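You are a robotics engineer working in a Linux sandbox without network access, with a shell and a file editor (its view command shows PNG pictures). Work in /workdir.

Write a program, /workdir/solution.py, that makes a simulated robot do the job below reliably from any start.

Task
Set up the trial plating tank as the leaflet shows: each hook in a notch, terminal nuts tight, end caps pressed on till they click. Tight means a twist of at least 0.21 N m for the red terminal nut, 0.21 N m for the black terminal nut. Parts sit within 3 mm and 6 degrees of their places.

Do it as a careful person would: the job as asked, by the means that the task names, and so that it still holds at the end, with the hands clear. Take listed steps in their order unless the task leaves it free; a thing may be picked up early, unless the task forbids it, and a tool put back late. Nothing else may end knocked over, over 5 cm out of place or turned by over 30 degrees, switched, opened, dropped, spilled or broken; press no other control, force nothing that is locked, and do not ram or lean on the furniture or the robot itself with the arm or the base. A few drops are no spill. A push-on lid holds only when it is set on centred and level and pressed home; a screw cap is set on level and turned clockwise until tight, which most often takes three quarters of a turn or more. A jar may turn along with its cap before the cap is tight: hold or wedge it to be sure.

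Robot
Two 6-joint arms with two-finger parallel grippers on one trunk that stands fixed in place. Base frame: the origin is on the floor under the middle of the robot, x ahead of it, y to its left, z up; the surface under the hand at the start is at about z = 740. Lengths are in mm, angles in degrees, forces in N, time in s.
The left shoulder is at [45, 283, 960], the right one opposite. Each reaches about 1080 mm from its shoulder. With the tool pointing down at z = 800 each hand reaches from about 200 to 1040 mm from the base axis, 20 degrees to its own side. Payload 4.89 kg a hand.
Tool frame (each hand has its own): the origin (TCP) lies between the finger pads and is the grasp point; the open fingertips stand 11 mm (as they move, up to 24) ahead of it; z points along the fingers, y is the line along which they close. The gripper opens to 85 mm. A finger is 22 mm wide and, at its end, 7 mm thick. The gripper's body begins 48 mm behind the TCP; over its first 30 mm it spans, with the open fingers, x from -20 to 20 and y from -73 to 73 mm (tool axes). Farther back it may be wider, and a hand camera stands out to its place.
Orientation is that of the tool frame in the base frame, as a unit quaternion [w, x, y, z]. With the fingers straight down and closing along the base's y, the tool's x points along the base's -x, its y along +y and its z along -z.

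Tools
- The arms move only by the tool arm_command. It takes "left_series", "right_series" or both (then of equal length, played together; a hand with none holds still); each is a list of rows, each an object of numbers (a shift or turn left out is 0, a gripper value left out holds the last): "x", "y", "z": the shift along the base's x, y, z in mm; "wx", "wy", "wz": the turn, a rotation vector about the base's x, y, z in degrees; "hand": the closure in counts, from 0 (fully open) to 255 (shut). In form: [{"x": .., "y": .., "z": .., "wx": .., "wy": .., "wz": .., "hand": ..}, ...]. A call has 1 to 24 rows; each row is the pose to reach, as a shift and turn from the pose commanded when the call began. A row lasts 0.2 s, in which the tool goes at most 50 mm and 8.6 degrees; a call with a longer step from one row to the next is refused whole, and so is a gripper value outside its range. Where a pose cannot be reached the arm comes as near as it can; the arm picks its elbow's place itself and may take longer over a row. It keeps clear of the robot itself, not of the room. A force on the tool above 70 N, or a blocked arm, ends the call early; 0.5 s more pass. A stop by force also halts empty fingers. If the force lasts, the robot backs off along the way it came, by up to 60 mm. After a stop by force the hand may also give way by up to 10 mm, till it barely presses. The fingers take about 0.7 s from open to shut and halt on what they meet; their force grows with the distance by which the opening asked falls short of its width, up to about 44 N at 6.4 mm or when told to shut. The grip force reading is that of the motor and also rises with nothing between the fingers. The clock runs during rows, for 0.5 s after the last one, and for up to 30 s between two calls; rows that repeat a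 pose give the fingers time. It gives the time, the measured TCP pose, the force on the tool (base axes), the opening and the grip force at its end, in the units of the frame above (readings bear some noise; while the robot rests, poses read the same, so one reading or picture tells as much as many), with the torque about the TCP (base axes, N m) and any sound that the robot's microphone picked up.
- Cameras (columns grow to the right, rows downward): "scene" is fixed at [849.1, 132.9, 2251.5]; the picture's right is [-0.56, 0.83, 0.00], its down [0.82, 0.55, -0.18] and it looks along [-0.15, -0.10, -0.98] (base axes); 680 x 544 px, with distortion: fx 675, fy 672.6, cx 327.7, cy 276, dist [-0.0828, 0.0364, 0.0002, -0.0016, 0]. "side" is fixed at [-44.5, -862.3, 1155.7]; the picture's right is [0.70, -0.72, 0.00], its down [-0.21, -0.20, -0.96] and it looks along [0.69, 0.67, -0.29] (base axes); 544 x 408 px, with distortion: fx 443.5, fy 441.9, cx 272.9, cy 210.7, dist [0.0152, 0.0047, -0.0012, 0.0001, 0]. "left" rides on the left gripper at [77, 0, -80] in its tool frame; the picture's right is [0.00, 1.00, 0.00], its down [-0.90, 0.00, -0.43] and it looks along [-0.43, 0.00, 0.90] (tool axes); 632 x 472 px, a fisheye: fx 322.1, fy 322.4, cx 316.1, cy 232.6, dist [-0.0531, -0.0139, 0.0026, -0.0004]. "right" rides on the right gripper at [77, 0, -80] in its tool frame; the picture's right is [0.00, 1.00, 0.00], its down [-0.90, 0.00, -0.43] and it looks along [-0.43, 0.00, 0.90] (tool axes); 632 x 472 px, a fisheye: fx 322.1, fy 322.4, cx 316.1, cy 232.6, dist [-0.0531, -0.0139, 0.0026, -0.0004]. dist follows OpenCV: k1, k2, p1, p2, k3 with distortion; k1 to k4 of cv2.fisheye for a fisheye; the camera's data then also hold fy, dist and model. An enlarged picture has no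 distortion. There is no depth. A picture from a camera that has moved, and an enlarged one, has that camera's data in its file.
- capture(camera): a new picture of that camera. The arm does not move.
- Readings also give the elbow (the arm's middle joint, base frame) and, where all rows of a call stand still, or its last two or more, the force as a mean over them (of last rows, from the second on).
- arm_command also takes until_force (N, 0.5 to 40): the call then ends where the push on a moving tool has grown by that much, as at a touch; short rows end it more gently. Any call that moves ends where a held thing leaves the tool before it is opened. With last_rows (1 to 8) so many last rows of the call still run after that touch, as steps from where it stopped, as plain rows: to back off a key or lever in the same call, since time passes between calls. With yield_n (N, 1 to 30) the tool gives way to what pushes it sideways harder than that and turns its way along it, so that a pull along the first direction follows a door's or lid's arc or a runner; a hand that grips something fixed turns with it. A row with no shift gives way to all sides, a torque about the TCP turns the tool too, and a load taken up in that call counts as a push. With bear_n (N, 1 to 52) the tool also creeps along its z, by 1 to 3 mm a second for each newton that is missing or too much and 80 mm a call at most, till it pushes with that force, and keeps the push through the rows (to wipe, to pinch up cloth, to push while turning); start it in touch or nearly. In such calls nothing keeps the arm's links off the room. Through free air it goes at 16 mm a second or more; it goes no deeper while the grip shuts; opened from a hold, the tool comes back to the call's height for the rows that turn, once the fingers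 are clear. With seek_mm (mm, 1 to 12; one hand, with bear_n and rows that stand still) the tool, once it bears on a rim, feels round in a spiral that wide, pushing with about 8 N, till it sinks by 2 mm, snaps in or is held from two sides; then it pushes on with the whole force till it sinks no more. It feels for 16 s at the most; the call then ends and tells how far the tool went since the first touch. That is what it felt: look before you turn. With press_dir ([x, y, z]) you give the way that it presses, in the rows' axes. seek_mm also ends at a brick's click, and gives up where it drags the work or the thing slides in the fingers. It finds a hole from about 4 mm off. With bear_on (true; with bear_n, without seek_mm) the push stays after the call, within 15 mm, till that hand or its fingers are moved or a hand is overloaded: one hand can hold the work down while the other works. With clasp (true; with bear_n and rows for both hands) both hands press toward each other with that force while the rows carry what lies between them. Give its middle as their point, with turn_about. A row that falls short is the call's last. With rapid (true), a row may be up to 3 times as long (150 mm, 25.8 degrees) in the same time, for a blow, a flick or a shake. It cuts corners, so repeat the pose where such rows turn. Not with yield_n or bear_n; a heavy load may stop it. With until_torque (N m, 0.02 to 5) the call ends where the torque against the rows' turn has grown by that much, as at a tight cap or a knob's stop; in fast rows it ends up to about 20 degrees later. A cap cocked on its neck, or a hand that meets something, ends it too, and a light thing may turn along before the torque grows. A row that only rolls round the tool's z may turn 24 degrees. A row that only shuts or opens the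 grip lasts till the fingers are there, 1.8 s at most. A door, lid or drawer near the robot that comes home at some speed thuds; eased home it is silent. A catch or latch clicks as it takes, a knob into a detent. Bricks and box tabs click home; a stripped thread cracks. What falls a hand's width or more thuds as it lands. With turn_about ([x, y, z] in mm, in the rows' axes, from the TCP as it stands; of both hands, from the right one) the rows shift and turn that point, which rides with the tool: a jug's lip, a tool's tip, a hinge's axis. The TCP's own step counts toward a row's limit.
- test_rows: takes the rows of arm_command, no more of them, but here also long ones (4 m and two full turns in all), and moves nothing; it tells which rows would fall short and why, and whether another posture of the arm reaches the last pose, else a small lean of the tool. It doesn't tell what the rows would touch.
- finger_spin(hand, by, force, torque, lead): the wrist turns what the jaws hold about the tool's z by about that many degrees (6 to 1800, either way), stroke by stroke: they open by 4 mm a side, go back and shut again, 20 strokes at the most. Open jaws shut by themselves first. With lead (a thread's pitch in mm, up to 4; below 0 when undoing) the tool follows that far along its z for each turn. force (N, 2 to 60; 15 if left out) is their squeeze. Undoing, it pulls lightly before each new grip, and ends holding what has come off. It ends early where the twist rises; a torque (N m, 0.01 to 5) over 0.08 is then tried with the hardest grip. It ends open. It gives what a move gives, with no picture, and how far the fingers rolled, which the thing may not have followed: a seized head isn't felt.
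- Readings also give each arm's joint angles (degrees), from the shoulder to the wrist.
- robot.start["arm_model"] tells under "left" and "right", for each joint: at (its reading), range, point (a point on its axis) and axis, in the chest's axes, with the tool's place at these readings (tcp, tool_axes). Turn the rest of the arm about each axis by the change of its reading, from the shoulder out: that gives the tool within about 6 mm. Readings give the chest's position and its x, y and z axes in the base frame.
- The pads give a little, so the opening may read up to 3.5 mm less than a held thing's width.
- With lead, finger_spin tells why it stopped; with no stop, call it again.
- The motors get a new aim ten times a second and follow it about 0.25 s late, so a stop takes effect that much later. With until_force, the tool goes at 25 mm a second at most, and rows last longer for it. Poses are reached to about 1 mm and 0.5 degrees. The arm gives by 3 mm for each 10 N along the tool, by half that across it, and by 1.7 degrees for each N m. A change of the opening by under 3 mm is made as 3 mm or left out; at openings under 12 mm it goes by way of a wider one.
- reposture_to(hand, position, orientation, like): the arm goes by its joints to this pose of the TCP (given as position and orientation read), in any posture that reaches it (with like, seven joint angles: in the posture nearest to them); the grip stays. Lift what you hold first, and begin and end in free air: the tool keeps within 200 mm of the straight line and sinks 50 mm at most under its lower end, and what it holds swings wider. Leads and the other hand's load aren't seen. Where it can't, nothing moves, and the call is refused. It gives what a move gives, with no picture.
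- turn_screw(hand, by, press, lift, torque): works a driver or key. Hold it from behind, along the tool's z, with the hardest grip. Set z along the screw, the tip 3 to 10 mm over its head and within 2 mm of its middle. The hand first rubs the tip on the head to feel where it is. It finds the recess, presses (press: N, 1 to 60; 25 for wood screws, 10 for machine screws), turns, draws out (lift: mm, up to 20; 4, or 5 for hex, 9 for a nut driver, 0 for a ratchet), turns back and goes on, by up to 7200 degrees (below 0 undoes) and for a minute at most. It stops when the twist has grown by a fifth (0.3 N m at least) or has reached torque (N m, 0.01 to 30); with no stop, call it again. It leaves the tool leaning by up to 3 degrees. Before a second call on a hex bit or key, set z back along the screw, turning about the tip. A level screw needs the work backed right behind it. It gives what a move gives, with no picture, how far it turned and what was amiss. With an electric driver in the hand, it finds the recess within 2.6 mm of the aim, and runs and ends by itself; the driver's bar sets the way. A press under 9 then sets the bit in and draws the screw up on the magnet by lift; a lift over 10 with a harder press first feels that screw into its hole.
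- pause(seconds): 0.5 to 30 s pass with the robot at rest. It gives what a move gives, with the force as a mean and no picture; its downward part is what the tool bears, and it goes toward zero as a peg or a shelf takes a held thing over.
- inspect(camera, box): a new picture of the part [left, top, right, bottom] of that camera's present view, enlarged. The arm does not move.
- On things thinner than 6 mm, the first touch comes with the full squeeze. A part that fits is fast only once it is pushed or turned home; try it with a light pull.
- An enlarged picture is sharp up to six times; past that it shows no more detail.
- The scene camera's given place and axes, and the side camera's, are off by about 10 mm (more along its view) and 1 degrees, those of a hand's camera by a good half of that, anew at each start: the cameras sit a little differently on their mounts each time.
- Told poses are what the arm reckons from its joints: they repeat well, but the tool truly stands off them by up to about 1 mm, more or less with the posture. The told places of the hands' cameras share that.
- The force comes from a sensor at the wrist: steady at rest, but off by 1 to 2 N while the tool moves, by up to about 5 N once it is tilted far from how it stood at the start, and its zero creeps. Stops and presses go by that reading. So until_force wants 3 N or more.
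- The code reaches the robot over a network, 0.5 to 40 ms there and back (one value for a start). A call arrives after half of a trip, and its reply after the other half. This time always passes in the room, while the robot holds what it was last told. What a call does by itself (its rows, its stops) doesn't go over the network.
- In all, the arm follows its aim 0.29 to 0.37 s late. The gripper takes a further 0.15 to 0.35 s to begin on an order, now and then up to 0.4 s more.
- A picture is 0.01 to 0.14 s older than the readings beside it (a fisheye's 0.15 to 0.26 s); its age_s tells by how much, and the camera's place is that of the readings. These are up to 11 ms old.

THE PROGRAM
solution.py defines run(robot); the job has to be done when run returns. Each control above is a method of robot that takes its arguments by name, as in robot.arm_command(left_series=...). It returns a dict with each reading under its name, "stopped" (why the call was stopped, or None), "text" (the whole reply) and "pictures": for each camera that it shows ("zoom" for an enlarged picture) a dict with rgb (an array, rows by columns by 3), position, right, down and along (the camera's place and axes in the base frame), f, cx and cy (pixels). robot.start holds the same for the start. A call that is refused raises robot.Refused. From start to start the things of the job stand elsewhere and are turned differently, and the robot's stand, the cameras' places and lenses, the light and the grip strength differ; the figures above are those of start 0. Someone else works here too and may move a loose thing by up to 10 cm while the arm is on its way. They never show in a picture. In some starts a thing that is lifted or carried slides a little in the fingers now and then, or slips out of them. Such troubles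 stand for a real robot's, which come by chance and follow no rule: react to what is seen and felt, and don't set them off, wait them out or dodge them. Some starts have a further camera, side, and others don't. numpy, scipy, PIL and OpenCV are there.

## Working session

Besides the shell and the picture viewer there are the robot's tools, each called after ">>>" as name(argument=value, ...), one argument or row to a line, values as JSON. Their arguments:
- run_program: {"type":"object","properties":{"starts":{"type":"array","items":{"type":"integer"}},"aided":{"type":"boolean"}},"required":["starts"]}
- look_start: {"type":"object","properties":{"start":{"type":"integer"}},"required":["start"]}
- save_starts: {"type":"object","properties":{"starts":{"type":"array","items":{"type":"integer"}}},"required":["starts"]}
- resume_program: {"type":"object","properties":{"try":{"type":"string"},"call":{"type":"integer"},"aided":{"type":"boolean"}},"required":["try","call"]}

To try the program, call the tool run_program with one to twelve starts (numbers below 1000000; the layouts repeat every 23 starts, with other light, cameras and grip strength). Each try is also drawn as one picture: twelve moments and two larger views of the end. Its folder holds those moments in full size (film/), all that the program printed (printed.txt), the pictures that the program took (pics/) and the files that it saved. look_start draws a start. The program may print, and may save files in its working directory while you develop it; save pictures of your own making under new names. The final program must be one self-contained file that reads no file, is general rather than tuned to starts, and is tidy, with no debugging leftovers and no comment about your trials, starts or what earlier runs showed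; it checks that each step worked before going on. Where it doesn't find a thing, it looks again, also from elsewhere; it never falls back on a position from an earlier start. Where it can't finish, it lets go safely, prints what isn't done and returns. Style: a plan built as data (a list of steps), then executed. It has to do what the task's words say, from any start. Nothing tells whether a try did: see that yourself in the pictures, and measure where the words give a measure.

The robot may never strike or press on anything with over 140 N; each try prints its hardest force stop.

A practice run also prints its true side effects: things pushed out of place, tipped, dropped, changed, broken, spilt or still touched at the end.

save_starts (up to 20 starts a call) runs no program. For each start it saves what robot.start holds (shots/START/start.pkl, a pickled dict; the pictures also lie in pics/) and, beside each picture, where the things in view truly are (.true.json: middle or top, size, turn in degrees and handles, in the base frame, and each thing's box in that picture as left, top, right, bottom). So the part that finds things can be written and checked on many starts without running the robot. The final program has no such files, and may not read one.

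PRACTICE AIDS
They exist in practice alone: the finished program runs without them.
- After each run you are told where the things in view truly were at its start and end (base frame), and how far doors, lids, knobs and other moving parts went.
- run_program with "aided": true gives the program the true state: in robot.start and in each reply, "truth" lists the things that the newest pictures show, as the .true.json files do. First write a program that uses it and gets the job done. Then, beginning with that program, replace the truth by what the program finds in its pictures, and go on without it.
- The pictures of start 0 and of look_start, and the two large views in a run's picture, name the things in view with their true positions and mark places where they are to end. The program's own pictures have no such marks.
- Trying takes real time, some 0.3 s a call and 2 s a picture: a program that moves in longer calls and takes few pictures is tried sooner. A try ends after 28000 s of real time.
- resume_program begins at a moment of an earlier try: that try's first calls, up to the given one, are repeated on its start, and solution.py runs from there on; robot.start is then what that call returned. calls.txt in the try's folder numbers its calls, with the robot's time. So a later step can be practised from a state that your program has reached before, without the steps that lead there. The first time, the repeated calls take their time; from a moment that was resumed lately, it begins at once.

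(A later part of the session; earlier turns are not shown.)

```bash
cd /workdir && cat src/80_work.py
```

```text
# ---------------------------------------------------------------------------------------------
# Carrying the moves out
# ---------------------------------------------------------------------------------------------

MOVES_PER_STEP = 40
NUT_TORQUE, NUT_PITCH = 0.3, 1.25
ENTERED = {"red nut": 11.5, "black nut": 11.5, "cap": 5.5, "panel": 3.5, "anode": 3.5}


def probes(kind, height):
    """Sideways shifts to try when a part is stopped at a height over its seat."""
    if kind in HANGERS:
        return np.outer((0, 1, -1, 2, -2), 1.2 * EY if height > 9 else 2 * EX)
    return np.vstack([0 * EZ, 1.5 * bearing(np.arange(0, 360, 90)), 2.7 * bearing(np.arange(30, 390, 60))])


class Worker:
    def __init__(self, rig, scout):
        self.rig, self.scout, self.world = rig, scout, rig.world
        self.inspector, self.dead_ends, self.hitches, self.unseated = Inspector(rig, scout), 0, 0, 0
        self.actions = {"pick": self.pick, "draw": self.pick, "pass": self.hand_over, "rest": self.put_down,
                        "seat": self.seat, "slide": self.slide}

    @property
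    def carrier(self):
        return next((arm for arm in self.rig.arms if arm.held), None)

    @property
    def displaced(self):
        return [thing for thing in self.world.things if thing.home is not None]

    @property
    def baffled(self):
        """Have so many moves failed that things are hardly as they are thought to be?"""
        return self.hitches >= 4

    @cached_property
    def cramped(self):
        return [part for part in self.world.loose if hemmed_in(self.rig, part)]

    def done(self, step):
        if step is CLEAR:
            return not any(part in self.world.things and not part.rests for part in self.cramped)
        return not self.displaced if step is TIDY else any(thing.seat is step for thing in self.world.things)

    def do(self, step):
        """Make moves until a step is done, and any before it that have come undone. A move that
        fails is mistrusted from then on."""
        trouble, self.dead_ends, self.hitches, moves = "too many moves", 0, 0, 0
        while moves < MOVES_PER_STEP + 8 * self.unseated:
            move, moves = NO_MOVE, moves + 1
            try:
                self.mind_load()
                if self.done(step) and not self.carrier:
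                    return
                due = next(one for one in PLAN if one is step or one.kind and not self.done(one))
                move = centring(self.rig, uncovering(self.rig, self.next_move(due)))
                if move.action:
                    self.actions[move.action](move, due)
            except Setback as setback:
                trouble = setback
                if move.action:
                    move.part.failed.append(move.hold)
                    dropped = self.carrier and not self.carrier.holds
                    self.hitches += 0 if dropped else 2 if move.action == "seat" else 1
        raise Impasse(f"{step.label}: {trouble}")

    def next_move(self, step):
        arm = self.carrier
        if arm:
            seats = arm.firm and arm.held.kind == step.kind and not (self.done(step) or self.world.strays or self.baffled)
            return Planner(self.rig, arm.held, step if seats else None).onward(arm, inverse(arm.grip), arm.width)
        if step is CLEAR:
            part = next(part for part in self.cramped if part in self.world.things and not part.rests)
            move = making_room(self.rig, part)
            if not move.action or len(part.failed) > 5:
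                self.cramped.remove(part)
            return move
        if step is TIDY:
            return cheapest(sliding(self.rig, fixture, fixture.home) for fixture in self.displaced)
        if self.baffled:
            self.hitches = 0
            self.scout.take_stock(step.place)
        parts = [part for part in self.world.loose if part.kind == step.kind]
        for part in parts:
            if part.kind not in SMALL and self.inspector.sits(part.pose, step):
                part.seat = step
                return NO_MOVE
        if self.world.strays:
            parts = self.world.strays
            best = cheapest(fishing(self.rig, part, step) for part in parts)
        else:
            best = cheapest(Planner(self.rig, part, step).picking() for part in parts)
            if best.cost > COSTLY:
                best = next((move for move in (making_room(self.rig, part) for part in parts) if move.action), best)
        if not best.action:
            self.look_again(step.kind, parts)
        return best

    def look_again(self, kind, parts):
        """No move was found: see whether the parts lie otherwise than thought, or find further ones."""
        self.dead_ends += 1
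        if self.dead_ends > 3:
            raise Impasse(f"no {kind} can be got at" if parts else f"no further {kind} was found")
        for part in parts:
            self.scout.confirm(part)
        if kind in self.scout.missing():
            self.scout.search(kind, self.world.tank.middle)

    def mind_load(self):
        """Notice a part that has slipped, and look for it if it has left the fingers."""
        arm = self.carrier
        if arm and not arm.holds:
            part, arm.held = arm.load, None
            arm.back_off()
            arm.reopen(WIDE_OPEN)
            self.scout.search(part.kind, part.middle)
        elif arm and abs(arm.opening - arm.width) > 4:
            arm.width, arm.firm = round(arm.opening), False

    def wind_up(self):
        """Put down what is in hand, put back what was slid aside, and take the hands away."""
        with suppress(Impasse):
            self.do(TIDY)
        for arm in 2 * self.rig.arms:
            arm.park()

    # --- taking hold and letting go

    def approach(self, move):
        move.arm.other.park()
        move.arm.reopen(move.width + move.gape)
        move.arm.travel(move.part.pose @ move.hold @ shift(z=-STAND_OFF))

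    def take(self, move, T):
        """Go in from the stand-off and close the fingers on the part at its pose, or come out again."""
        arm, tool = move.arm, T @ move.hold
        arm.settle(tool @ shift(z=-STAND_OFF))
        left = arm.creep(tool, 8, 4)
        if (arm.creep(tool, 4, 1) if 1 < left < 8 else left) < 2.5:
            arm.spread(0)
            if (1 if move.skewed else move.width - 3.5) < arm.opening < move.width + 3:
                arm.width = round(arm.opening) if move.skewed else move.width
                return
            arm.spread(move.width + move.gape)
        arm.creep(tool @ shift(z=-STAND_OFF), 15)
        raise Setback(f"the fingers did not get hold of the {move.part.kind}")

    def note_grip(self, move, T):
        """The part that was at this pose is now held, midway between the pads."""
        arm = move.arm
        arm.held, arm.grip, arm.firm = move.part, inverse(arm.pose) @ T, not move.skewed
        arm.grip[1, 3] = inverse(move.hold)[1, 3]

    def let_go(self, arm, gape):
        """Open the fingers and draw them back. Gives the part, which stays where it is."""
        part, arm.held = arm.held, None
        part.pose = arm.pose @ arm.grip
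        self.world.things.append(part)
        arm.spread(arm.width + gape)
        arm.back_off()
        return part

    def regauge(self, arm, arms=None, guesses=()):
        """Measure the grip afresh. Tells whether it is as the last move was planned for."""
        before = arm.load.pose
        views = self.inspector.pictures(arms or self.inspector.post_watcher(arm), arm.load)
        if not self.inspector.gauge(arm, views, guesses):
            arm.firm = False
            return False
        return alike(before, arm.load.pose)

    # --- the moves

    def pick(self, move, step):
        arm, part = move.arm, move.part
        self.approach(move)
        if not self.inspector.sight(arm, part) and not part.confirmed:
            part.confirmed = self.scout.confirm(part)
            if not (part.confirmed and alike(part.pose, move.pose, 8, 180)):
                self.scout.mind_rack(move.pose[:3, 3])
            return
        part.confirmed = False
        if not alike(part.pose, move.pose, 5, 12):
            return
        try:
            self.take(move, part.pose)
            self.draw_out(move, step)
        except Setback:
            if not arm.held:
                self.scout.mind_rack(part.middle)
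                self.scout.confirm(part)
            raise
        if arm.held and move.action == "draw":
            self.let_go(arm, move.gape).failed.append(move.hold)
            self.scout.confirm(part)
        elif arm.held and (move.skewed or not self.inspector.unshifted(arm)):
            self.regauge(arm, guesses=[arm.load.pose @ squared(move.hold, arm.width)])
            if part.kind in BARS and differ(part.pose, arm.load.pose)[1] > 10:
                self.lift_clear(arm)

    def lift_clear(self, arm):
        """A bar that has swung in the fingers still leans on its far end: raise it till it hangs."""
        arm.other.park()
        arm.travel(moved(arm.pose, 120 * EZ))
        self.regauge(arm)

    def draw_out(self, move, step):
        """Take the gripped part along its way out; if it sticks, put it back. A cap that sticks on
        its peg is fast, and a nut that sticks on its post has only to be tightened."""
        arm, part = move.arm, move.part
        self.world.things.remove(part)
        self.note_grip(move, part.pose)
        if part.seat:
            self.unfasten(arm)
        way = [arm.pose]
        for corner in moved(way[0], move.way_out):
            if arm.creep(corner, 12) > 4:
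                for T in way[::-1]:
                    arm.creep(T, 8)
                fast = part.kind in SMALL and part.kind == step.kind and self.inspector.on_post(part, step)
                if fast and part.kind in NUTS:
                    self.tighten(arm, part.pose, 0)
                self.let_go(arm, GAPE if fast else move.gape)
                if not fast:
                    raise Setback(f"the {part.kind} did not come free")
                part.pose, part.seat = self.world.tank.pose @ shift(*step.place), step
                return
            way.append(corner)

    def unfasten(self, arm):
        """Free the gripped part of its seat: a cap is pulled off and a nut unscrewed."""
        arm.held.seat, self.unseated = None, min(self.unseated + 1, 30)
        if arm.held.kind == "cap":
            arm.creep(moved(arm.pose, 25 * EZ), 40, 2)
        for _ in range(4 if arm.held.kind in NUTS else 0):
            self.rig.call("finger_spin", hand=arm.name, by=-1050, force=40, torque=1, lead=-NUT_PITCH)
            if arm.opening < arm.width + 1:
                break
        arm.spread(0)

    def hand_over(self, move, step):
        taker, giver = move.arm, move.arm.other
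        taker.reopen(move.width + GAPE)
        giver.travel(move.pose @ inverse(giver.grip))
        taker.travel(move.pose @ move.hold @ shift(z=-STAND_OFF))
        if self.regauge(giver, [giver, taker]):
            T = giver.load.pose
            self.take(move, T)
            self.note_grip(move, T)
            giver.held = None
            giver.spread(giver.width + GAPE)
            giver.back_off()

    def put_down(self, move, step):
        arm = move.arm
        arm.other.park()
        arm.travel(moved(move.pose, 60 * EZ) @ move.hold)
        if arm.firm and not self.inspector.unshifted(arm) and not self.regauge(arm):
            return
        arm.other.park()
        if arm.creep(moved(move.pose, 10 * EZ) @ move.hold, 5) < 3:
            arm.creep(moved(move.pose, -6 * EZ) @ move.hold, 4, 1.5)
        part = self.let_go(arm, GAPE)
        part.failed, part.rests = [], part.rests + 1
        self.scout.confirm(part)

    def slide(self, move, step):
        arm, fixture = move.arm, move.part
        self.approach(move)
        try:
            self.take(move, fixture.pose)
            grip = inverse(arm.pose) @ fixture.pose
            fixture.home = fixture.pose if fixture.home is None else fixture.home
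            with suppress(Setback):
                arm.creep(move.pose @ inverse(grip), 40 if fixture.kind == "tank" else 25, 4)
            arm.relax()
            self.world.carry(fixture, pose(fixture.pose[:3, :3], [*(arm.pose @ grip)[:2, 3], fixture.pose[2, 3]]))
            arm.spread(move.width + move.gape)
            arm.back_off()
        finally:
            self.scout.relocate(fixture)
        if alike(fixture.pose, fixture.home, 20, 10):
            fixture.home = None
        for part in self.world.loose:
            if (part.kind == step.kind or step is CLEAR and part in self.cramped) and fixture.distance(part.middle)[0] < 160:
                self.scout.confirm(part)

    def seat(self, move, step):
        arm, part, spot = move.arm, move.part, move.pose[:3, 3]
        hover, tool = moved(move.pose, (step.entry + HOVER) * EZ), move.pose @ move.hold
        arm.travel(hover @ move.hold)
        self.rig.heard, rolls = "", tool @ turn(EZ, np.arange(0, 360 if step.kind in NUTS else 1, 60))
        arm.claims = [*rolls[arm.reaches(rolls)], tool @ shift(z=-STAND_OFF), moved(tool, step.entry / 2 * EZ)]
        try:
            arms = self.inspector.post_watcher(arm, spot)
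            seat = self.aim(arm, arms, move.pose, step)
            if seat is not None and step.kind in HANGERS:
                for height in (step.entry, 27):
                    arm.creep(moved(seat, height * EZ + 5 * seat[:3, 1]) @ inverse(arm.grip), 6)
                seat = self.aim(arm, arms, move.pose, step)
            if seat is not None:
                seat = self.insert(arm, seat @ shift(y=-0.5 * (step.kind in HANGERS)), step, move.drop)
                self.finish(arm, arms, seat, move.pose, step)
        finally:
            arm.claims = []
            if arm.held and arm.holds and arm.load.pose[2, 3] < hover[2, 3] - 10:
                arm.creep(moved(arm.pose, (hover[2, 3] - arm.load.pose[2, 3]) * EZ), 15)

    # --- seating

    def aim(self, arm, arms, seat, step):
        """Measure the part in hand and its seat. Gives the pose that this arm has to bring the
        part to, or None if things have shifted so that the move must be planned anew."""
        tank, before = self.world.tank, arm.load.pose
        views = self.inspector.pictures(arms, arm.load, seat[:3, 3])
        drift = self.inspector.align(views, self.inspector.base(step), seat[:3, 3])
        if drift is None:
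            self.scout.relocate(tank)
            return None
        if differ(drift @ seat, seat)[0] > 3:
            self.world.carry(tank, drift @ tank.pose)
            return None
        arm.firm = self.inspector.gauge(arm, views)
        if not (arm.firm and alike(before, arm.load.pose)):
            return None
        if step.kind in SMALL and not self.inspector.verify(self.inspector.bar_at(step), views):
            return None
        if step.kind in SMALL:
            arm.grip = pose(frame(-EZ, arm.grip[:3, 0]), arm.grip[:3, 3])
        return drift @ seat

    def lower(self, arm, seat, step, drop):
        """Let the part straight down over a seat till it touches. Gives its height then."""
        hold, heights, bottom = inverse(arm.grip), [arm.load.pose[2, 3] - seat[2, 3]], drop or -2.5
        arm.settle(moved(seat, heights[0] * EZ) @ hold)
        while heights[-1] > bottom:
            near = heights[-1] < 24 or step.kind in INSTRUMENTS and -22 < heights[-1] - step.entry < 8
            heights.append(max(bottom, heights[-1] - (1.5 if near else 5)))
        arm.feel(moved(seat, np.outer(heights, EZ)) @ hold, 5)
        return arm.load.pose[2, 3] - seat[2, 3]

    def insert(self, arm, seat, step, drop):
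        """Bring the part down into its seat, feeling round where it is stopped. Gives the seat as felt."""
        height, entered = self.lower(arm, seat, step, drop), max(ENTERED.get(step.kind, 6), drop + 1.5)
        while height > entered:
            for aside in probes(step.kind, height):
                arm.line(moved(arm.pose, (seat[2, 3] + height + 4 - arm.load.pose[2, 3]) * EZ))
                reached = self.lower(arm, seat @ shift(*aside), step, drop)
                if reached < max(height - 3, entered):
                    seat, height = seat @ shift(*aside), reached
                    break
            else:
                arm.creep(moved(arm.pose, 30 * EZ), 15)
                raise Setback(f"the {step.kind} does not go into its seat")
        return seat

    def finish(self, arm, arms, felt, seat, step):
        """Fasten the part if need be, let go of it and check it."""
        if step.kind in NUTS:
            self.tighten(arm, felt, 1200)
        part = self.let_go(arm, GAPE if step.kind in NUTS else 10)
        if step.kind == "cap" and not self.press_home(arm, felt):
            self.scout.confirm(part)
            raise Setback("the cap did not click")
        part.pose, part.seat, part.failed, arm.claims = seat, step, [], []
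        if step.kind not in SMALL:
            self.inspector.verify(part, self.inspector.pictures(arms, part, seat[:3, 3]))

    def tighten(self, arm, seat, least):
        """Screw the nut down till the twist is reached, with the tool on the post's axis from the
        second stroke on. If that takes less than the least turn, it is cocked and is taken off again."""
        turn_made = 0
        for by in (150, 1050, 1050, 1050, 1050):
            reply = self.rig.call("finger_spin", hand=arm.name, by=by, force=20, torque=NUT_TORQUE, lead=NUT_PITCH)
            turn_made += reply["fingers rolled"]
            if "torque asked for" in (reply["stopped"] or ""):
                break
            arm.settle(pose(arm.pose[:3, :3], [*seat[:2, 3], arm.pose[2, 3]]), 0.6)
        else:
            self.scout.confirm(self.let_go(arm, GAPE))
            raise Setback("the nut did not get tight")
        if turn_made < least:
            self.rig.call("finger_spin", hand=arm.name, by=-turn_made - 360, force=30, lead=-NUT_PITCH)
            raise Setback("the nut went on askew")

    def press_home(self, arm, seat):
        """Press on the cap with the shut fingertips. Tells whether it has clicked."""
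        above = arm.pose
        top = pose(above[:3, :3], seat[:3, 3] + EZ * (SHAPES["cap"].bounds[1, 2] + finger_reach(0)))
        arm.spread(0)
        arm.creep(moved(top, 7 * EZ), 5)
        for force in (28, 40):
            arm.creep(moved(top, -16 * EZ), force, 1)
            arm.follow(between(arm.pose, moved(arm.pose, 5 * EZ)))
            if "snap" in self.rig.heard:
                break
        arm.follow(between(arm.pose, above, 30))
        return "snap" in self.rig.heard
```

```bash
cd /workdir && cat src/60_scout.py src/30_world.py
```

```text
# ---------------------------------------------------------------------------------------------
# Looking: the overview, close looks, and the search for what is missing
# ---------------------------------------------------------------------------------------------

OVERVIEW = {  # the camera's place, the spot of the bench that it looks at, its heading
    "right": [((420, -200, 1200), (560, -150), 0), ((330, -100, 1200), (330, -100), 0),
              ((380, -20, 1170), (600, -130), -20), ((560, 50, 1230), (680, -120), -60),
              ((620, -150, 1250), (760, -200), -30), ((710, -100, 1260), (880, -170), -20),
              ((750, -330, 1260), (920, -380), 0), ((740, -430, 1260), (900, -620), -30),
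              ((740, -620, 1260), (890, -540), 30), ((600, -680, 1220), (880, -620), 10),
              ((620, -620, 1220), (720, -450), 80), ((420, -620, 1170), (600, -420), 60),
              ((560, -480, 1220), (490, -340), 100), ((440, -620, 1200), (330, -600), 100),
              ((520, -720, 1220), (520, -680), 20), ((330, -500, 1200), (350, -620), -20),
              ((400, -500, 1220), (500, -480), 0), ((350, -380, 1170), (600, -330), 30),
              ((450, -300, 1170), (820, -150), 10), ((600, -380, 1250), (760, -400), 0),
              ((480, -330, 1200), (620, -500), -45), ((600, -280, 1220), (480, -280), -70),
              ((330, -250, 1200), (330, -400), -60)],
    "left": [((420, 200, 1200), (560, 200), 0), ((330, 250, 1200), (330, 100), -40), ((380, 20, 1170), (620, 130), 20),
             ((560, -50, 1230), (700, 120), 60), ((560, 160, 1220), (490, 20), -100), ((450, 200, 1170), (820, 50), -10),
             ((620, 150, 1250), (760, 200), 30), ((720, 130, 1260), (870, 130), 20), ((720, 330, 1260), (880, 500), 40),
             ((600, 380, 1250), (760, 330), 0), ((760, 560, 1260), (880, 480), -20), ((620, 600, 1220), (740, 350), -80),
             ((560, 520, 1220), (430, 430), -100), ((520, 650, 1220), (520, 560), -20), ((420, 620, 1170), (620, 380), -60),
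             ((330, 480, 1200), (430, 480), 0), ((420, 420, 1200), (350, 420), -40), ((350, 380, 1170), (600, 330), -30),
             ((400, 250, 1200), (400, 450), 70)],
}
SURVEYED = {-1: 740, 1: 600}  # how far to the right and to the left these pictures show the bench well
UNSEEN = Shape([box((200, 1500), 1500, (0, 900)), box((800, 1500), 1500, (0, 1000)), box((880, 1500), 1500, (0, 1120))],
               grain=900)
LIKELY, SURE, CONFIRMED = 0.44, 0.57, 0.46


def disc(middle, radius):
    return middle + np.vstack([radius * bearing(np.arange(0, 360, 30)), radius / 2 * bearing(np.arange(15, 360, 60)), [0 * EZ]])


class Scout:
    def __init__(self, rig):
        self.rig, self.world, self.combed = rig, rig.world, []

    def missing(self):
        known = [thing.kind for thing in self.world.things] + [arm.held.kind for arm in self.rig.arms if arm.held]
        counts = {kind: count - known.count(kind) for kind, count in STOCK.items()}
        return {kind: count for kind, count in counts.items() if count > 0}

    @property
    def headroom(self):
        """How high a thing that has not been found may stand."""
        return max((160 if kind in INSTRUMENTS + ("rack", "stand") else 60 for kind in self.missing()), default=0)

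    def overview(self, astray=0.0):
        """Pictures of the whole bench, from places that may be that far from the usual ones."""
        views = []
        for arm in self.rig.arms:
            arm.other.park()
            for eye, spot, way in OVERVIEW[arm.name]:
                aside = self.rig.random.uniform(-astray, astray, (2, 3)) * (1, 1, 0)
                with suppress(Setback):
                    arm.travel(arm.aimed(eye + aside[0], (*spot, BENCH) + aside[1], way, 17))
                    views.append(arm.picture())
        return views

    def survey(self):
        """Calibrate the cameras and find everything."""
        self.world.things = [Thing("unseen", UNSEEN, np.eye(4))]
        views = self.overview()
        calibrate(self.rig.arms, views)
        self.world.things = []
        finder = Finder(self.world, views)
        for kind in FIXTURES[:-1]:
            finder.find(kind, 1, LIKELY)
        if not self.world.all("tank"):
            raise Setback("the tank was not found")
        for arm in self.rig.arms:
            arm.cast[:] = colour_cast(self.world, [view for view in views if view.hand == arm.name])
        found = self.harvest(finder, LIKELY)
        finder.find("cradle", 1, LIKELY - 0.05)
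        self.note_clutter(finder)
        self.sift(finder, found)
        self.follow_up(finder)
        self.note_clutter(finder)

    def harvest(self, finder, least):
        """Find what is missing in these views; what was found may account for what hid another."""
        found = []
        while True:
            new = [thing for kind, count in self.missing().items() if kind not in FIXTURES
                   for thing in finder.find(kind, count, least)]
            found += new
            if not any(thing.kind in HANGERS for thing in new):
                return found

    def note_clutter(self, finder):
        """Take strong lines that nothing accounts for as the tops of other things; tall ones reach to the wall."""
        lines, weights = finder.unexplained(400)
        points, whose = along_lines(lines, 5)
        height, gap = points[:, 2] - self.world.top, self.world.gaps(points, 0, far=200, bench=False, clutter=False)
        apart = (np.abs(points[:, 1] - self.world.tank.middle[1]) > 330) & (gap > 45)
        apart &= (height < 55) | (points[:, 0] > self.world.wall - 330)
        least = np.where(apart, 3.2, np.where(height < 30, 6, 20))
        points = points[(height > 3) & (gap > 9) & (weights[whose] > least)]
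        tall = points[points[:, 2] > self.world.top + 40]
        tall = tall[self.world.gaps(tall, 0, far=60, bench=False, clutter=False) > 45]
        cells = np.unique((tall // 12).astype(int), axis=0) * 12 + 6
        backs = [np.array([x, y, z]) + (back, 0, -drop) for x, y, z in cells for drop in np.arange(0, z - self.world.top, 20)
                 for back in (range(0, 200, 25) if x > self.world.wall - 260 else (0,))]
        backs = np.unique(np.reshape(backs, (-1, 3)) // 8, axis=0) * 8 + 4
        self.world.clutter = cKDTree(np.vstack([points, backs, *(self.flank(side, tall) for side in SIDES)]))

    def flank(self, side, tall):
        """Points that fill one end of the bench, where the overview shows too little: low in
        front, and near the wall as high as a standing card, from the first tall thing on."""
        world, things = self.world, self.world.without(*self.world.all("shelf", "leaflet"))
        reach = max((side * thing.skin[:, 1]).max() for thing in things) + 60
        grid = np.mgrid[world.front:world.wall:30, reach:1100:30, 10:290:30].reshape(3, -1).T
        beyond, tall = grid[:, 1] > SURVEYED[side], tall[(side * tall[:, 1] > reach) & (tall[:, 0] > world.wall - 330)]
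        behind = (grid[:, 1] > (side * tall[:, 1]).min(initial=np.inf)) & (grid[:, 0] > tall[:, 0].min(initial=np.inf))
        return grid[behind | beyond & ((grid[:, 2] < 80) | (grid[:, 0] > world.wall - 330))] * (1, side, 1) + world.top * EZ

    def sift(self, finder, found):
        """Look closely at doubtful finds; where one proves false, the next best gets its turn."""
        for _ in range(4):
            doubtful = sorted((thing for thing in found if thing.score < SURE), key=lambda thing: thing.score)
            if all([self.confirm(thing) for thing in doubtful if thing.score < SURE]):
                return
            found = self.harvest(finder, LIKELY)

    def follow_up(self, finder, wanted=None):
        """Look closely at the likeliest places for what is still missing."""
        x, y = np.meshgrid(np.arange(self.world.front + 20, self.world.wall - 10, 20), np.arange(-760, 560, 20))
        cells = np.c_[x.ravel(), y.ravel(), np.full(x.size, self.world.top + 14)]
        cells = cells[self.world.gaps(cells, 0, bench=False, clutter=False) > 1]
        for shelf in self.world.all("shelf"):
            under = apply(inverse(shelf.pose), cells)
            cells = cells[(under[:, 0] < 60) | (np.abs(under[:, 1]) > 215)]
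        blind = np.clip(1 - sum(view.sees(cells, self.world.things) for view in finder.views) / 7, 0.02, 1)
        around = cdist(cells, cells) < 75
        for _ in range(14):
            kinds = [kind for kind in self.missing() if kind not in FIXTURES and wanted in (None, kind)]
            if not kinds:
                self.combed = []
                return
            lines, weights = finder.lines
            points, whose = along_lines(lines, 5)
            hints = [(points, np.minimum(weights[whose], 8) / 12 * (points[:, 2] < self.world.top + 120))]
            hints += [(spot[None], 14 / (2 + rank)) for kind in kinds if kind in SMALL
                      for rank, spot in enumerate(finder.spots(SPOTS[kind])[:4])]
            signs = sum(((cdist(cells[:, :2], p[:, :2]) < 14) * w).sum(1) for p, w in hints)
            kin = [group for group in (HANGERS + SMALL + ("rack",), INSTRUMENTS + BARS + ("stand",))
                   if set(group) & set(kinds)]
            kin = np.array([thing.middle for thing in self.world.all("tank", *sum(kin, ()))])
            unvisited = 0.12 ** (cdist(cells, np.reshape(self.combed, (-1, 3))) < 85).sum(1)
            promise = (blind + np.minimum(signs, 3)) * unvisited * np.exp(-cdist(cells, kin).min(1) / 130)
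            near = around[(around @ promise).argmax()]
            place = np.average(cells[near], 0, promise[near] + 1e-9)
            self.combed.append(place)
            self.comb(place, 85, cells[near][np.argsort(-promise[near])[:24]])

    def comb(self, place, radius, points=None, views=()):
        """Look at a place from all sides and find what is missing there."""
        ring = disc(place, radius)
        views = list(views) + self.look(ring if points is None else points, 6, ring, views)
        found = self.harvest(Finder(self.world, views), CONFIRMED) if len(views) > 2 else []
        for thing in found:
            if thing.score < SURE - 0.05 and norm(thing.middle - place) > 20:
                self.confirm(thing, False)

    def search(self, kind, place):
        """Find a lost part again: round the place, else in the tank, else over the whole bench."""
        self.comb(np.array([place[0], place[1], self.world.top + 14]), 140)
        if kind in self.missing():
            floor = apply(self.world.tank.pose, [(x, y, 22) for x in range(-105, 106, 35) for y in range(-85, 81, 33)])
            self.comb(floor.mean(0), 125, floor, self.look(floor, 7, disc(floor.mean(0), 125)))
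        if kind in self.missing():
            finder = Finder(self.world, self.overview(50))
            self.sift(finder, self.harvest(finder, LIKELY))
            self.follow_up(finder, kind)

    def take_stock(self, place):
        """See where the tank and all loose parts are; those that are gone may be in the way at this place of the tank."""
        self.relocate(self.world.tank)
        self.mind_rack()
        for part in self.world.loose:
            self.confirm(part, False)
        if set(self.missing()) - set(FIXTURES):
            self.comb(apply(self.world.tank.pose, place), 110)

    def mind_rack(self, place=None):
        """Find the rack again, unless it is far from the place of concern. It is light; if it has been pushed, it must go back."""
        for rack in self.world.all("rack"):
            before = rack.pose
            if place is None or rack.distance(place)[0] < 120:
                with suppress(Setback):
                    self.relocate(rack)
            if rack.home is None and not alike(before, rack.pose, 25, 15):
                rack.home = before

    def confirm(self, thing, comb=True):
        """Look closely at a thing and mend its pose; if it is not there, forget it and look round."""
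        points = apply(thing.pose, thing.shape.points)
        frame_points = np.vstack([points, disc(thing.middle, 45)])
        views, points = [], points[::max(1, len(points) // 40)]
        for count in (3, 2):
            views += self.look(points, count, frame_points, views, (thing,))
            best = Finder(self.world, views).best_twin([thing.kind], thing.pose, (thing,))
            if best.score > CONFIRMED + 0.05 * (count == 3):
                thing.pose, thing.score = best.pose, best.score
                self.refresh(views, thing)
                return True
        self.world.things.remove(thing)
        if comb:
            self.comb(np.array([*thing.middle[:2], self.world.top + 14]), 110, None, views)
        return False

    def refresh(self, views, but):
        """Mend the poses of the rack and of other loose things where these views show them well."""
        finder = Finder(self.world, views)
        for thing in self.world.all("rack") + self.world.loose:
            points, share = apply(thing.pose, thing.shape.points[::7]), 0.25 if thing.kind == "rack" else 0.6
            if thing is not but and sum(view.sees(points, self.world.without(thing)).mean() > share for view in views) > 2:
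                better = finder.tested(thing.kind, thing.pose, thing.kind == "rack", (thing,))
                if better.score > SURE - 0.05:
                    thing.pose, thing.score = better.pose, better.score

    def relocate(self, fixture):
        """Find a fixture again that may have shifted."""
        points = apply(fixture.pose, fixture.shape.points[::len(fixture.shape.points) // 60])
        finder = Finder(self.world, self.look(points, 5, np.vstack([points, disc(fixture.middle, 170)]), (), (fixture,)))
        found = [finder.tested(fixture.kind, finder.tested(fixture.kind, fixture.pose, True, [fixture]).pose, False, [fixture])]
        if found[0].score < LIKELY:
            with self.world.supposing([fixture, *self.world.riders(fixture)]):
                found = finder.find(fixture.kind, 1, LIKELY - 0.1)
        if not found:
            raise Setback(f"the {fixture.kind} was not found again")
        T = found[0].pose
        self.world.carry(fixture, T @ turn(EZ, 180) if fixture.kind == "rack" and T[:3, 0] @ fixture.pose[:3, 0] < 0 else T)

    def viewpoints(self, arm, points, frame_points, count, earlier, skip=(), hand=None):
        """Tool poses from which an arm's camera sees the points from sides other than those of the
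        earlier eyes, and their worth. The other arm's hand may be in the way, and stay there."""
        target = (frame_points.min(0) + frame_points.max(0)) / 2
        ways = np.array([bearing(a) * np.sin(t) + EZ * np.cos(t) for t in np.radians((9, 24, 40, 56))
                         for a in np.arange(0, 360, 60 if t < 0.2 else 24)])
        nearest = max(230, 2.3 * norm(frame_points - target).max())
        eyes = np.vstack([target + ways * (nearest + further) for further in (0, 100, 220)])
        poses = arm.aimed(eyes[:, None], target, np.arange(0, 360, 45))
        q = arm.joints(poses)
        usable = np.isfinite(q[..., 0]) & (poses[..., 2, 2] < -0.45)
        balls = gripper_balls(round(arm.opening))
        usable &= (apply(poses, balls[:, :3])[..., 2] - balls[:, 3]).min(-1) > self.world.top + self.headroom * (not hand)
        others = [thing for thing in self.world.without(*skip)
                  if thing.kind in FIXTURES + ("leaflet",) or norm(thing.middle - target) < thing.shape.radius + 70]
        seen = np.ones((len(eyes), len(points)), bool)
        for other in others + [hand] * bool(hand):
            local = inverse(other.pose)
            seen &= ~other.shape.hides(np.tile(apply(local, points), (len(eyes), 1)),
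                                       np.repeat(apply(local, eyes), len(points), 0)).reshape(seen.shape)
        ways, need = unit(eyes - target), np.ones(len(points))
        merit = (nearest / norm(eyes - target)) ** 0.6 * (0.7 + 0.3 * ways[:, 2])
        for eye in earlier:
            merit *= np.clip(np.sin(np.radians(angle_between(ways, eye - target))) / (0.9 if hand else 0.57), 0.1, 1)
        chosen, worth, last = [], 0, arm.angles
        while len(chosen) < count and usable.any():
            gain = merit * (seen @ need + 0.01) * usable.any(1)
            k = gain.argmax()
            options = np.nonzero(usable[k])[0]
            gap = arm.clearance(q[k, options], bool(arm.other.held)) - 10 * bool(hand)
            usable[k] = False
            if gap.max() > 18:
                effort = norm((q[k, options] - last) * (1, 1, 1, 1, 1, 0.7)) + 1e3 * (gap < 18) - 4 * gap
                chosen.append(poses[k, options[effort.argmin()]])
                last, worth, need = q[k, options[effort.argmin()]], worth + gain[k], need * np.where(seen[k], 0.65, 1)
                merit *= np.clip(angle_between(ways, ways[k]) / 35, 0.1, 1)
        return chosen, worth

    def look(self, points, count, frame_points=None, earlier=(), skip=()):
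        """Pictures of the points from different sides, with the frame's points in them."""
        frame_points = points if frame_points is None else frame_points
        plans = [(arm, *self.viewpoints(arm, points, frame_points, count, [view.eye for view in earlier], skip))
                 for arm in self.rig.arms if not arm.held]
        arm, poses, _ = max(plans, key=lambda plan: plan[2] * (1 if plan[0].parked else 1.15))
        views = []
        while poses:
            with suppress(Setback):
                arm.travel(poses.pop(int(norm(arm.joints(np.array(poses)) - arm.angles).argmin())))
                views.append(arm.picture(frame_points))
        return views


# ---------------------------------------------------------------------------------------------
# What is known of the bench, for keeping clear of it
# ---------------------------------------------------------------------------------------------

class World:
    """The bench top, the things found on it, and clutter: points on whatever else stands there."""

    def __init__(self):
        self.top, self.things, self.clutter = BENCH, [], None

    def all(self, *kinds):
        return [thing for thing in self.things if thing.kind in kinds]

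    @property
    def tank(self):
        return self.all("tank")[0]

    @property
    def wall(self):
        shelves = self.all("shelf")
        return shelves[0].pose[0, 3] + 225 if shelves else self.tank.middle[0] + 400

    @property
    def front(self):
        """Where the bench ends toward the robot."""
        return self.wall - BENCH_DEPTH

    def in_tank(self, point, height=DECK - 15):
        return bool((np.abs(apply(inverse(self.tank.pose), point)) < (118, 96, height)).all())

    @property
    def strays(self):
        """The loose parts that lie in the tank or on it."""
        places = {part: np.abs(apply(inverse(self.tank.pose), part.middle)) for part in self.loose}
        return [part for part, (x, y, z) in places.items() if self.in_tank(part.middle) or x < 170 and y < 125 and z > DECK - 15]

    def burdens(self, part):
        """The loose parts that lie on a part and would be lifted with it."""
        lifted = part.skin + np.outer((3, 6, 9, 12), EZ)[:, None]
        gaps = {other: other.distance(part.skin).min() for other in self.loose if other is not part}
        return [other for other, gap in gaps.items() if gap < 4 and other.distance(lifted).min() < min(gap, 0) - 0.7]

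    def perilous(self, points):
        """From which points a falling part might go into the tank, bounce far, or miss the bench."""
        local = apply(inverse(self.tank.pose), points)
        return (np.abs(local[..., :2] - (0, -20)) < (145, 115)).all(-1) | (local[..., 2] > 290) | (points[..., 0] < self.front + 80)

    def without(self, *things):
        return [thing for thing in self.things if thing not in things]

    @property
    def loose(self):
        return [thing for thing in self.all(*STOCK) if thing.kind not in FIXTURES and not thing.seat]

    def riders(self, fixture):
        """What goes along when a fixture is slid."""
        seated = [thing for thing in self.things if thing.seat and fixture.kind == "tank"]
        return seated + [part for part in self.loose if fixture.distance(part.skin).min() < 3 and (
            np.abs(apply(inverse(fixture.pose), part.middle)[:2]) < fixture.shape.bounds[1, :2]).all()]

    def carry(self, fixture, T):
        """Give a fixture a new pose, and its riders with it."""
        change = T @ inverse(fixture.pose)
        for thing in [fixture, *self.riders(fixture)]:
            thing.pose = change @ thing.pose

    @contextmanager
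    def supposing(self, gone=()):
        """Think some things away for a while; any change of poses meanwhile is undone too."""
        things, poses = self.things, [thing.pose for thing in self.things]
        self.things = self.without(*gone)
        try:
            yield
        finally:
            self.things = things
            for thing, T in zip(things, poses):
                thing.pose = T

    def gaps(self, centres, radii, skip=(), far=30.0, bench=True, clutter=True):
        """Distance (far at most) from each ball to the nearest obstacle."""
        points = centres.reshape(-1, 3).astype(np.float32)
        sizes = np.broadcast_to(radii, centres.shape[:-1]).ravel().astype(np.float32)
        gap = np.minimum(points[:, 2] - self.top - sizes, far) if bench else np.full(len(points), float(far))
        if not len(points):
            return gap.reshape(centres.shape[:-1])
        low, high = (points - sizes[:, None]).min(0) - far, (points + sizes[:, None]).max(0) + far
        for thing in self.without(*skip):
            half = np.abs(thing.pose[:3, :3]) @ (thing.shape.bounds[1] - thing.shape.middle)
            middle = thing.middle
            if (middle - half > high).any() or (middle + half < low).any():
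                continue
            near = np.nonzero(np.abs(points[:, 2] - middle[2]) < half[2] + sizes + far)[0]
            near = near[(np.abs(points[near, :2] - middle[:2]) < half[:2] + sizes[near, None] + far).all(1)]
            if len(near):
                gap[near] = np.minimum(gap[near], thing.distance(points[near]) - sizes[near])
        if clutter and self.clutter is not None:
            distance = self.clutter.query(points, distance_upper_bound=far + sizes.max())[0]
            gap = np.minimum(gap, distance - sizes)
        return gap.reshape(centres.shape[:-1])

    def clearance(self, centres, radii, skip=(), far=30.0, **options):
        return self.gaps(centres, radii, skip, far, **options).min(-1, initial=far)

    def snags(self, centres, radii):
        """Which sets of balls touch clutter."""
        return self.clearance(centres, radii, self.things, 1, bench=False) < 0
```

```bash
cd /workdir && cat src/00_head.py && cat w/ed.py w/mk.py w/x1.py w/x2.py && cat w/trace.py
```

```text
"""Set up the trial plating tank as its leaflet shows.

The hand cameras calibrate themselves on a survey of the bench. Edges seen from several sides are
raised to 3-D lines, and models of the parts and fixtures are fitted to them. A list of steps then
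takes each part to its seat: look, choose a grip that suits both ends (by way of the bench or the
other hand where none does), carry, seat by feel, and look again to check.

Lengths are in mm, angles in degrees, forces in N. A pose is a 4 x 4 matrix in the base frame.
"""
import itertools
from contextlib import contextmanager, suppress
from dataclasses import dataclass, field, replace
from functools import cache, cached_property, partial

import cv2
import numpy as np
from scipy.sparse.csgraph import dijkstra
from scipy.spatial import cKDTree
from scipy.spatial.distance import cdist
from scipy.spatial.transform import Rotation

HANDS = ("right", "left")
EX, EY, EZ = np.eye(3)


class Setback(Exception):
    """A move or a check did not work out; the step may be tried again."""


class Impasse(Exception):
    """The job cannot be carried further."""


# ---------------------------------------------------------------------------------------------
# Poses
# ---------------------------------------------------------------------------------------------

def dot(a, b):
    return np.einsum("...i,...i", a, b)


def cross(a, b):
    a, b = np.asarray(a), np.asarray(b)
    return a[..., [1, 2, 0]] * b[..., [2, 0, 1]] - a[..., [2, 0, 1]] * b[..., [1, 2, 0]]


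def norm(v):
    return np.sqrt(dot(v, v))


def unit(v):
    v = np.asarray(v, float)
    return v / np.maximum(norm(v), 1e-12)[..., None]


def pose(rotation=None, position=(0, 0, 0)):
    rotation = np.eye(3) if rotation is None else np.asarray(rotation, float)
    position = np.asarray(position, float)
    out = np.zeros(np.broadcast_shapes(rotation.shape[:-2], position.shape[:-1]) + (4, 4))
    out[..., :3, :3], out[..., :3, 3], out[..., 3, 3] = rotation, position, 1
    return out


def shift(x=0.0, y=0.0, z=0.0):
    return pose(None, (x, y, z))


def turn(axis, degrees):
    """Turn (or turns, for an array of angles) about an axis through the origin."""
    vectors = np.multiply.outer(np.radians(degrees), unit(axis))
    matrices = Rotation.from_rotvec(vectors.reshape(-1, 3)).as_matrix()
    return pose(matrices.reshape(vectors.shape[:-1] + (3, 3)))


def inverse(T):
    R = np.swapaxes(T[..., :3, :3], -1, -2)
    return pose(R, -(R @ T[..., :3, 3:])[..., 0])


def apply(T, points):
    return np.asarray(points, float) @ np.swapaxes(T[..., :3, :3], -1, -2) + (
        T[..., None, :3, 3] if T.ndim > 2 else T[:3, 3])


def moved(T, by):
    return pose(T[..., :3, :3], T[..., :3, 3] + by)


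def rotvec(R):
    return np.degrees(Rotation.from_matrix(R).as_rotvec())


def frame(z, x):
    """Rotation whose z axis is z and whose x axis is as near to x as can be."""
    z = unit(z)
    y = unit(cross(z, x))
    return np.stack([cross(y, z), y, z + 0 * y], axis=-1)


def heading(T):
    return np.degrees(np.arctan2(T[1, 0], T[0, 0]))


def bearing(degrees):
    a = np.radians(degrees)
    return np.stack([np.cos(a), np.sin(a), 0 * a], axis=-1)


def angle_between(a, b):
    return np.degrees(np.arccos(np.clip(dot(unit(a), unit(b)), -1, 1)))


def differ(A, B):
    """How far apart two poses are: the shift and the turn."""
    return norm(A[:3, 3] - B[:3, 3]), norm(rotvec(A[:3, :3] @ B[:3, :3].T))


def alike(A, B, distance=3.0, angle=4.0):
    return bool(np.less(differ(A, B), (distance, angle)).all())


def between(A, B, step=8.0, step_angle=4.0):
    """Poses along the straight way from A to B, without A."""
    d, w = B[:3, 3] - A[:3, 3], rotvec(B[:3, :3] @ A[:3, :3].T)
    n = int(max(1, np.ceil(norm(d) / step), np.ceil(norm(w) / step_angle)))
    s = np.arange(1, n + 1)[:, None] / n
    return pose(Rotation.from_rotvec(np.radians(w) * s).as_matrix() @ A[:3, :3], A[:3, 3] + d * s)


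def sub(f,a,b,n=1):
    f='/workdir/src/'+f+'.py'; s=open(f).read(); assert s.count(a)==n,(f,s.count(a),a); open(f,'w').write(s.replace(a,b))
import glob,sys
def source(): return ''.join(open(f).read() for f in sorted(glob.glob('/workdir/src/*.py')))
if __name__=='__main__':
    s=source()
    for f in sys.argv[1:]: s+='\n\n'+open(f).read()
    open('/workdir/solution.py','w').write(s.rstrip()+'\n'); compile(s,'solution.py','exec'); print(s.count('\n'),'lines')

_survey=Scout.survey
def _cached(self):
    import os
    rig=self.rig; f='/workdir/cache2/%s.pkl'%_key(rig.robot.start); _RIG[:]=[rig]
    if os.path.exists(f):
        S=_pickle.load(open(f,'rb'))
        for a,c,k in zip(rig.arms,S['cal'],S['cast']): a.mount,a.zeros=c; a.cast[:]=k
        rig.world.things=[Thing(k,SHAPES[k],T,sc) for k,T,sc,_ in S['things']]; rig.world.top=S['top']; rig.world.clutter=cKDTree(S['clutter'])
    else:
        _survey(self); dump(rig,f[:-4])
    dump(rig,'survey'); trace('missing',str(self.missing()),[a.cast for a in rig.arms])
Scout.survey=_cached
_run=run
def run(robot):
    try: _run(robot)
    except Exception: trace(_tb.format_exc()); print(_tb.format_exc()[-400:])
    dump(_RIG[0]); print(int(_time.time()-_T0),int(_time.process_time()),_CALLS[0],len(_LOG['views'])); trace('END')

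def run(robot):
    import glob
    cfg=_json.load(open('/workdir/w/resume.json')); import os
    s=int(os.getcwd().split('start')[-1].split('_')[0]); c=cfg[str(s)]
    d='/workdir/runs/'+c['run']; now=robot.start
    class R:
        Refused=robot.Refused; start=_pickle.load(open(f'/workdir/shots/{s%23}/start.pkl','rb'))
        def __getattr__(self,n): return getattr(robot,n)
    rig=Rig(R()); _RIG[:]=[rig]; f=open(d+'/snaps.pkl','rb'); S=None
    while True:
        try: x=_pickle.load(f)
        except EOFError: break
        if x['call']>c['call']: break
        if 'things' in x: S=x
        last=x
    base=_pickle.load(open(d+'/survey.pkl','rb')); rig.world.top=base['top']; rig.world.clutter=cKDTree(base['clutter'])
    def mk(t): return Thing(t['kind'],SHAPES[t['kind']],t['pose'],t['score'],None if t['seat'] is None else PLAN[t['seat']],False,t['failed'],t['rests'],t['home'])
    rig.world.things=[mk(t) for t in S['things']]; rig.readings=last['readings']; _CALLS[0]=c['call']
    for a,cal,h in zip(rig.arms,base['cal'],last['arms']):
        a.mount,a.zeros=cal; a.held=None if h[0] is None else mk(h[0]); a.grip,a.width,a.firm=h[1:]
    rig.rested=False; rig.rest(); dump(rig,'survey')
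    scout=Scout(rig); worker=Worker(rig,scout); worker.cramped=[]
    try:
        if 'drop' in c:
            a=worker.carrier; L=a.load; goal=apply(rig.world.tank.pose,c['drop'])
            a.travel(moved(a.pose,goal-L.middle)); a.spread(a.width+25); rig.call('pause',seconds=1); a.spread(0)
        for step in PLAN[2:c.get('to',99)]: worker.do(step)
    except (Setback,Impasse) as t: print('Stopped',t)
    except Exception: trace(_tb.format_exc()); print(_tb.format_exc()[-400:])
    worker.wind_up(); print([s.label for s in PLAN[2:c.get('to',99)] if not worker.done(s)])
    dump(rig); print(int(_time.time()-_T0),int(_time.process_time()),_CALLS[0]); trace('END')
# ---- dev tracing (never in the final program)
import json as _json, time as _time, pickle as _pickle, traceback as _tb
_LOG=dict(views=[]); _OUT=open('trace.txt','w'); _T0=_time.time(); _RIG=[]; _DEPTH=[0]; _TAG=['over']; _CALLS=[0]
def _fmt(v):
    if isinstance(v,Thing): return '<%s %s z%s s%.2f>'%(v.kind,np.round(v.middle).astype(int).tolist() if v.pose is not None else '',np.round(v.pose[:3,2],2).tolist(),v.score)
    if isinstance(v,Move): return _desc(v)
    if isinstance(v,Arm): return v.name
    if isinstance(v,np.ndarray): return str(np.round(v[:3,3],1).tolist()) if v.shape==(4,4) else str(np.round(v,2).tolist()) if v.size<7 else 'arr'
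    if isinstance(v,(list,tuple)): return '['+' '.join(map(_fmt,v))+']' if len(v)<8 and not any(isinstance(x,View) for x in v) else 'n%d'%len(v)
    if isinstance(v,(float,np.floating)): return '%.2f'%v
    if isinstance(v,(str,int,bool,np.bool_,type(None))): return str(v)
    return getattr(v,'label',type(v).__name__)
def trace(*a):
    _OUT.write('%4d c%d %s%s\n'%(_RIG[0].readings['time_s'] if _RIG else 0,_CALLS[0],' '*_DEPTH[0],' '.join(map(_fmt,a)))); _OUT.flush()
def _wrap(cls,name,before=True):
    f=getattr(cls,name)
    def g(self,*a,**k):
        if before: trace('>',name,*a)
        _DEPTH[0]+=1
        try: r=f(self,*a,**k)
        except Setback as e: _DEPTH[0]-=1; trace('!',name,str(e)); raise
        _DEPTH[0]-=1
        if r is not None and (before or len(r)): trace('=',name,r)
        return r
    setattr(cls,name,g)
_pic=Arm.picture
def _picture(self,*a,**k):
    v=_pic(self,*a,**k); _CALLS[0]+=1
    _LOG['views'].append(dict(hand=self.name,tag='over' if not a else 'close',pos=self.reading('position').tolist(),opening=self.opening,call=_CALLS[0])); return v
Arm.picture=_picture
_call=Rig.call
def _rcall(self,name,**k):
    if not _RIG: _RIG.append(self)
    r=_call(self,name,**k); _CALLS[0]+=1
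    if r['stopped'] and 'until_force' not in k: trace('STOPPED',name,str(r['stopped']))
    return r
Rig.call=_rcall
def dump(rig,name='state'):
    _json.dump(_LOG,open('log.json','w'))
    _pickle.dump(dict(things=[(t.kind,t.pose,t.score,getattr(t.seat,'label',None)) for t in rig.world.things],top=rig.world.top,cal=[(a.mount,a.zeros) for a in rig.arms],cast=[a.cast for a in rig.arms],clutter=None if rig.world.clutter is None else rig.world.clutter.data),open(name+'.pkl','wb'))
for _n in ('confirm','comb','search'): _wrap(Scout,_n)
_wrap(Finder,'find',False)

def _desc(m):
    if not m.action: return 'NONE'
    h=m.hold; tip=h[:3,3]+h[:3,2]*finger_reach(m.width)
    return f"{m.action} {m.part.kind} {m.arm.name[0]} c{m.cost:.1f} w{m.width:.0f} tip{tip.round().astype(int).tolist()} rel{tilt_of(h):.0f} tilt{tilt_of(m.pose@h):.0f} at{m.pose[:3,3].round().astype(int).tolist()}"+(f" drop{m.drop}" if m.drop else '')+(' narrow' if m.gape<GAPE else '')
_NOTES=[0]
def note(view,items):
    im=view.rgb[:,:,::-1].copy()
    for k,(shape,T) in enumerate(items):
        p,_=visible_edges(shape,T,view)
        for q in view.project(apply(T,p))[0]: cv2.circle(im,tuple((q*16).astype(int)),14,[(255,0,255),(0,255,0)][k%2],-1,cv2.LINE_AA,4)
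    _NOTES[0]+=1; cv2.imwrite('n%03d_c%d.jpg'%(_NOTES[0],_CALLS[0]),im); trace('note',_NOTES[0])
def _key(start): return '%d_%d_%d'%(start['left_position'][0]*10,start['right_position'][1]*10,start['pictures']['scene']['position'][0]*10)
def surveyed(robot):
    import os
    rig=Rig(robot); scout=Scout(rig); f='/workdir/cache/%s.pkl'%_key(robot.start); _RIG.append(rig)
    if os.path.exists(f):
        S=_pickle.load(open(f,'rb'))
        for a,c in zip(rig.arms,S['cal']): a.mount,a.zeros=c
        rig.world.things=[Thing(k,SHAPES[k],T,sc) for k,T,sc,_ in S['things']]; rig.world.top=S['top']; rig.world.clutter=cKDTree(S['clutter'])
    else:
        scout.survey(); dump(rig,f[:-4])
    dump(rig,'survey')
    return rig,scout
for _n in ('pick','hand_over','put_down','seat','slide','look_again'): _wrap(Worker,_n)
_wrap(Scout,'relocate'); _wrap(Inspector,'review')
_SUP=[]; _support=support
def support(t): v=_support(t); _SUP.append(v); return v
def _d(A,B): D=inverse(A)@B; return np.r_[D[:3,3],rotvec(D[:3,:3])].round(1)
def _notes(views,items):
    ims=[]
    for view in views[:4]:
        im=view.rgb[:,:,::-1].copy()
        for k,(shape,T) in enumerate(items):
            p,_=visible_edges(shape,T,view)
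            for q in view.project(apply(T,p))[0]: cv2.circle(im,tuple((q*16).astype(int)),14,[(255,0,255),(0,255,0)][k%2],-1,cv2.LINE_AA,4)
        ims.append(cv2.copyMakeBorder(im,0,max(0,700-im.shape[0]),0,0,0)[:700])
    _NOTES[0]+=1; cv2.imwrite('n%03d_c%d.jpg'%(_NOTES[0],_CALLS[0]),np.hstack(ims)); return 'n%d'%_NOTES[0]
def _spy(cls,name,report,pre=lambda *a,**k:None):
    f=getattr(cls,name)
    def g(self,*a,**k):
        n=len(_SUP); before=pre(*a,**k); r=f(self,*a,**k); trace(name,*report(self,r,before,_SUP[n:],*a,**k)); return r
    setattr(cls,name,g)
_LASTV=[]
_pic2=Arm.picture
def _picture2(self,*a,**k): v=_pic2(self,*a,**k); _LASTV[:]=[v]; return v
Arm.picture=_picture2
_spy(Inspector,'sight',lambda s,r,b,u,arm,part:(r,u[0],_d(b,part.pose)[:3],_notes(_LASTV,[(part.shape,part.pose)])),lambda arm,part:part.pose)
_spy(Inspector,'unshifted',lambda s,r,b,u,arm:(r,u[0],arm.opening,_notes(_LASTV,[(arm.held.shape,arm.load.pose)])))
_spy(Inspector,'gauge',lambda s,r,b,u,arm,views,*g:(len(views),u[0],max(u),_d(b,arm.load.pose),_notes(views,[(arm.held.shape,arm.load.pose)])),lambda arm,*a:arm.load.pose)
_spy(Inspector,'align',lambda s,r,b,u,views,base,spot:(u[0],None if r is None else (apply(r,spot)-spot)[:2].round(1),[(v.eye-e)[:2].round(1) for v,e in zip(views[1:2],b[1:])]),lambda views,*a:[v.eye.copy() for v in views])
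_sits=Inspector.sits; _LASTS=[]
def _sits2(self,T,step): _LASTS[:]=[T,_d(self.world.tank.pose@shift(*step.place),T)]; return _sits(self,T,step)
Inspector.sits=_sits2
_spy(Inspector,'shows_seated',lambda s,r,b,u,part,views:(r,u[-1],_LASTS[1] if _LASTS else '',_notes(views,[(part.shape,_LASTS[0] if _LASTS else part.pose)])),lambda *a:_LASTS.clear())
_spy(Worker,'lower',lambda s,r,b,u,arm,seat,step,drop:(r,arm.reading('ft_force').round(1)))
_spy(Worker,'tighten',lambda s,r,b,u,arm,seat,least:(_d(seat,arm.load.pose)[:3],))
_rcall2=Rig.call
def _rcall3(self,name,**k):
    r=_rcall2(self,name,**k)
    if r.get('heard'): trace('HEARD',str(r['heard']))
    if 'until_force' in k and r['stopped'] and 'was asked' not in r['stopped']: trace('STOPPED',str(r['stopped']))
    if name=='finger_spin': trace('spin',r['fingers rolled'])
    return r
Rig.call=_rcall3
_SNAP=open('snaps.pkl','wb'); _SIG=[None]
def _td(t): return dict(kind=t.kind,pose=t.pose,score=t.score,seat=PLAN.index(t.seat) if t.seat else None,failed=list(t.failed),rests=t.rests,home=t.home)
_rcall4=Rig.call
def _rcall5(self,name,**k):
    r=_rcall4(self,name,**k)
    s=dict(call=_CALLS[0],name=name,opts={a:b for a,b in k.items() if 'series' not in a},readings={a:b for a,b in r.items() if a not in('pictures','text','truth')},arms=[(a.held and _td(a.held),a.grip,a.width,a.firm) for a in self.arms])
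    sig=[(id(t),t.pose.tobytes(),id(t.seat),len(t.failed)) for t in self.world.things]
    if sig!=_SIG[0]: _SIG[0]=sig; s['things']=[_td(t) for t in self.world.things]
    _pickle.dump(s,_SNAP); _SNAP.flush(); return r
Rig.call=_rcall5
_cr=Arm.creep
def _creep(self,T,force,step=5.0):
    r=_cr(self,T,force,step)
    if self.rig.readings['stopped']: trace('touch',force,r)
    return r
Arm.creep=_creep
_take=Worker.take
def _take2(self,move,T):
    sp=move.arm.spread
    def spread(o):
        sp(o)
        if o==0 and abs(move.arm.opening-move.width)>1.5: trace('shut',move.arm.opening)
    move.arm.spread=spread
    try: _take(self,move,T)
    finally: del move.arm.spread
Worker.take=_take2
_ml=Worker.mind_load
def _ml2(self):
    a=self.carrier
    if a and (not a.holds or abs(a.opening-a.width)>4): trace('LOAD',a,a.opening,a.width,a.load)
    _ml(self)
Worker.mind_load=_ml2
_do=Worker.do
def _do2(self,step): trace('STEP',PLAN.index(step)-2,step); _do(self,step); dump(self.rig)
Worker.do=_do2
```

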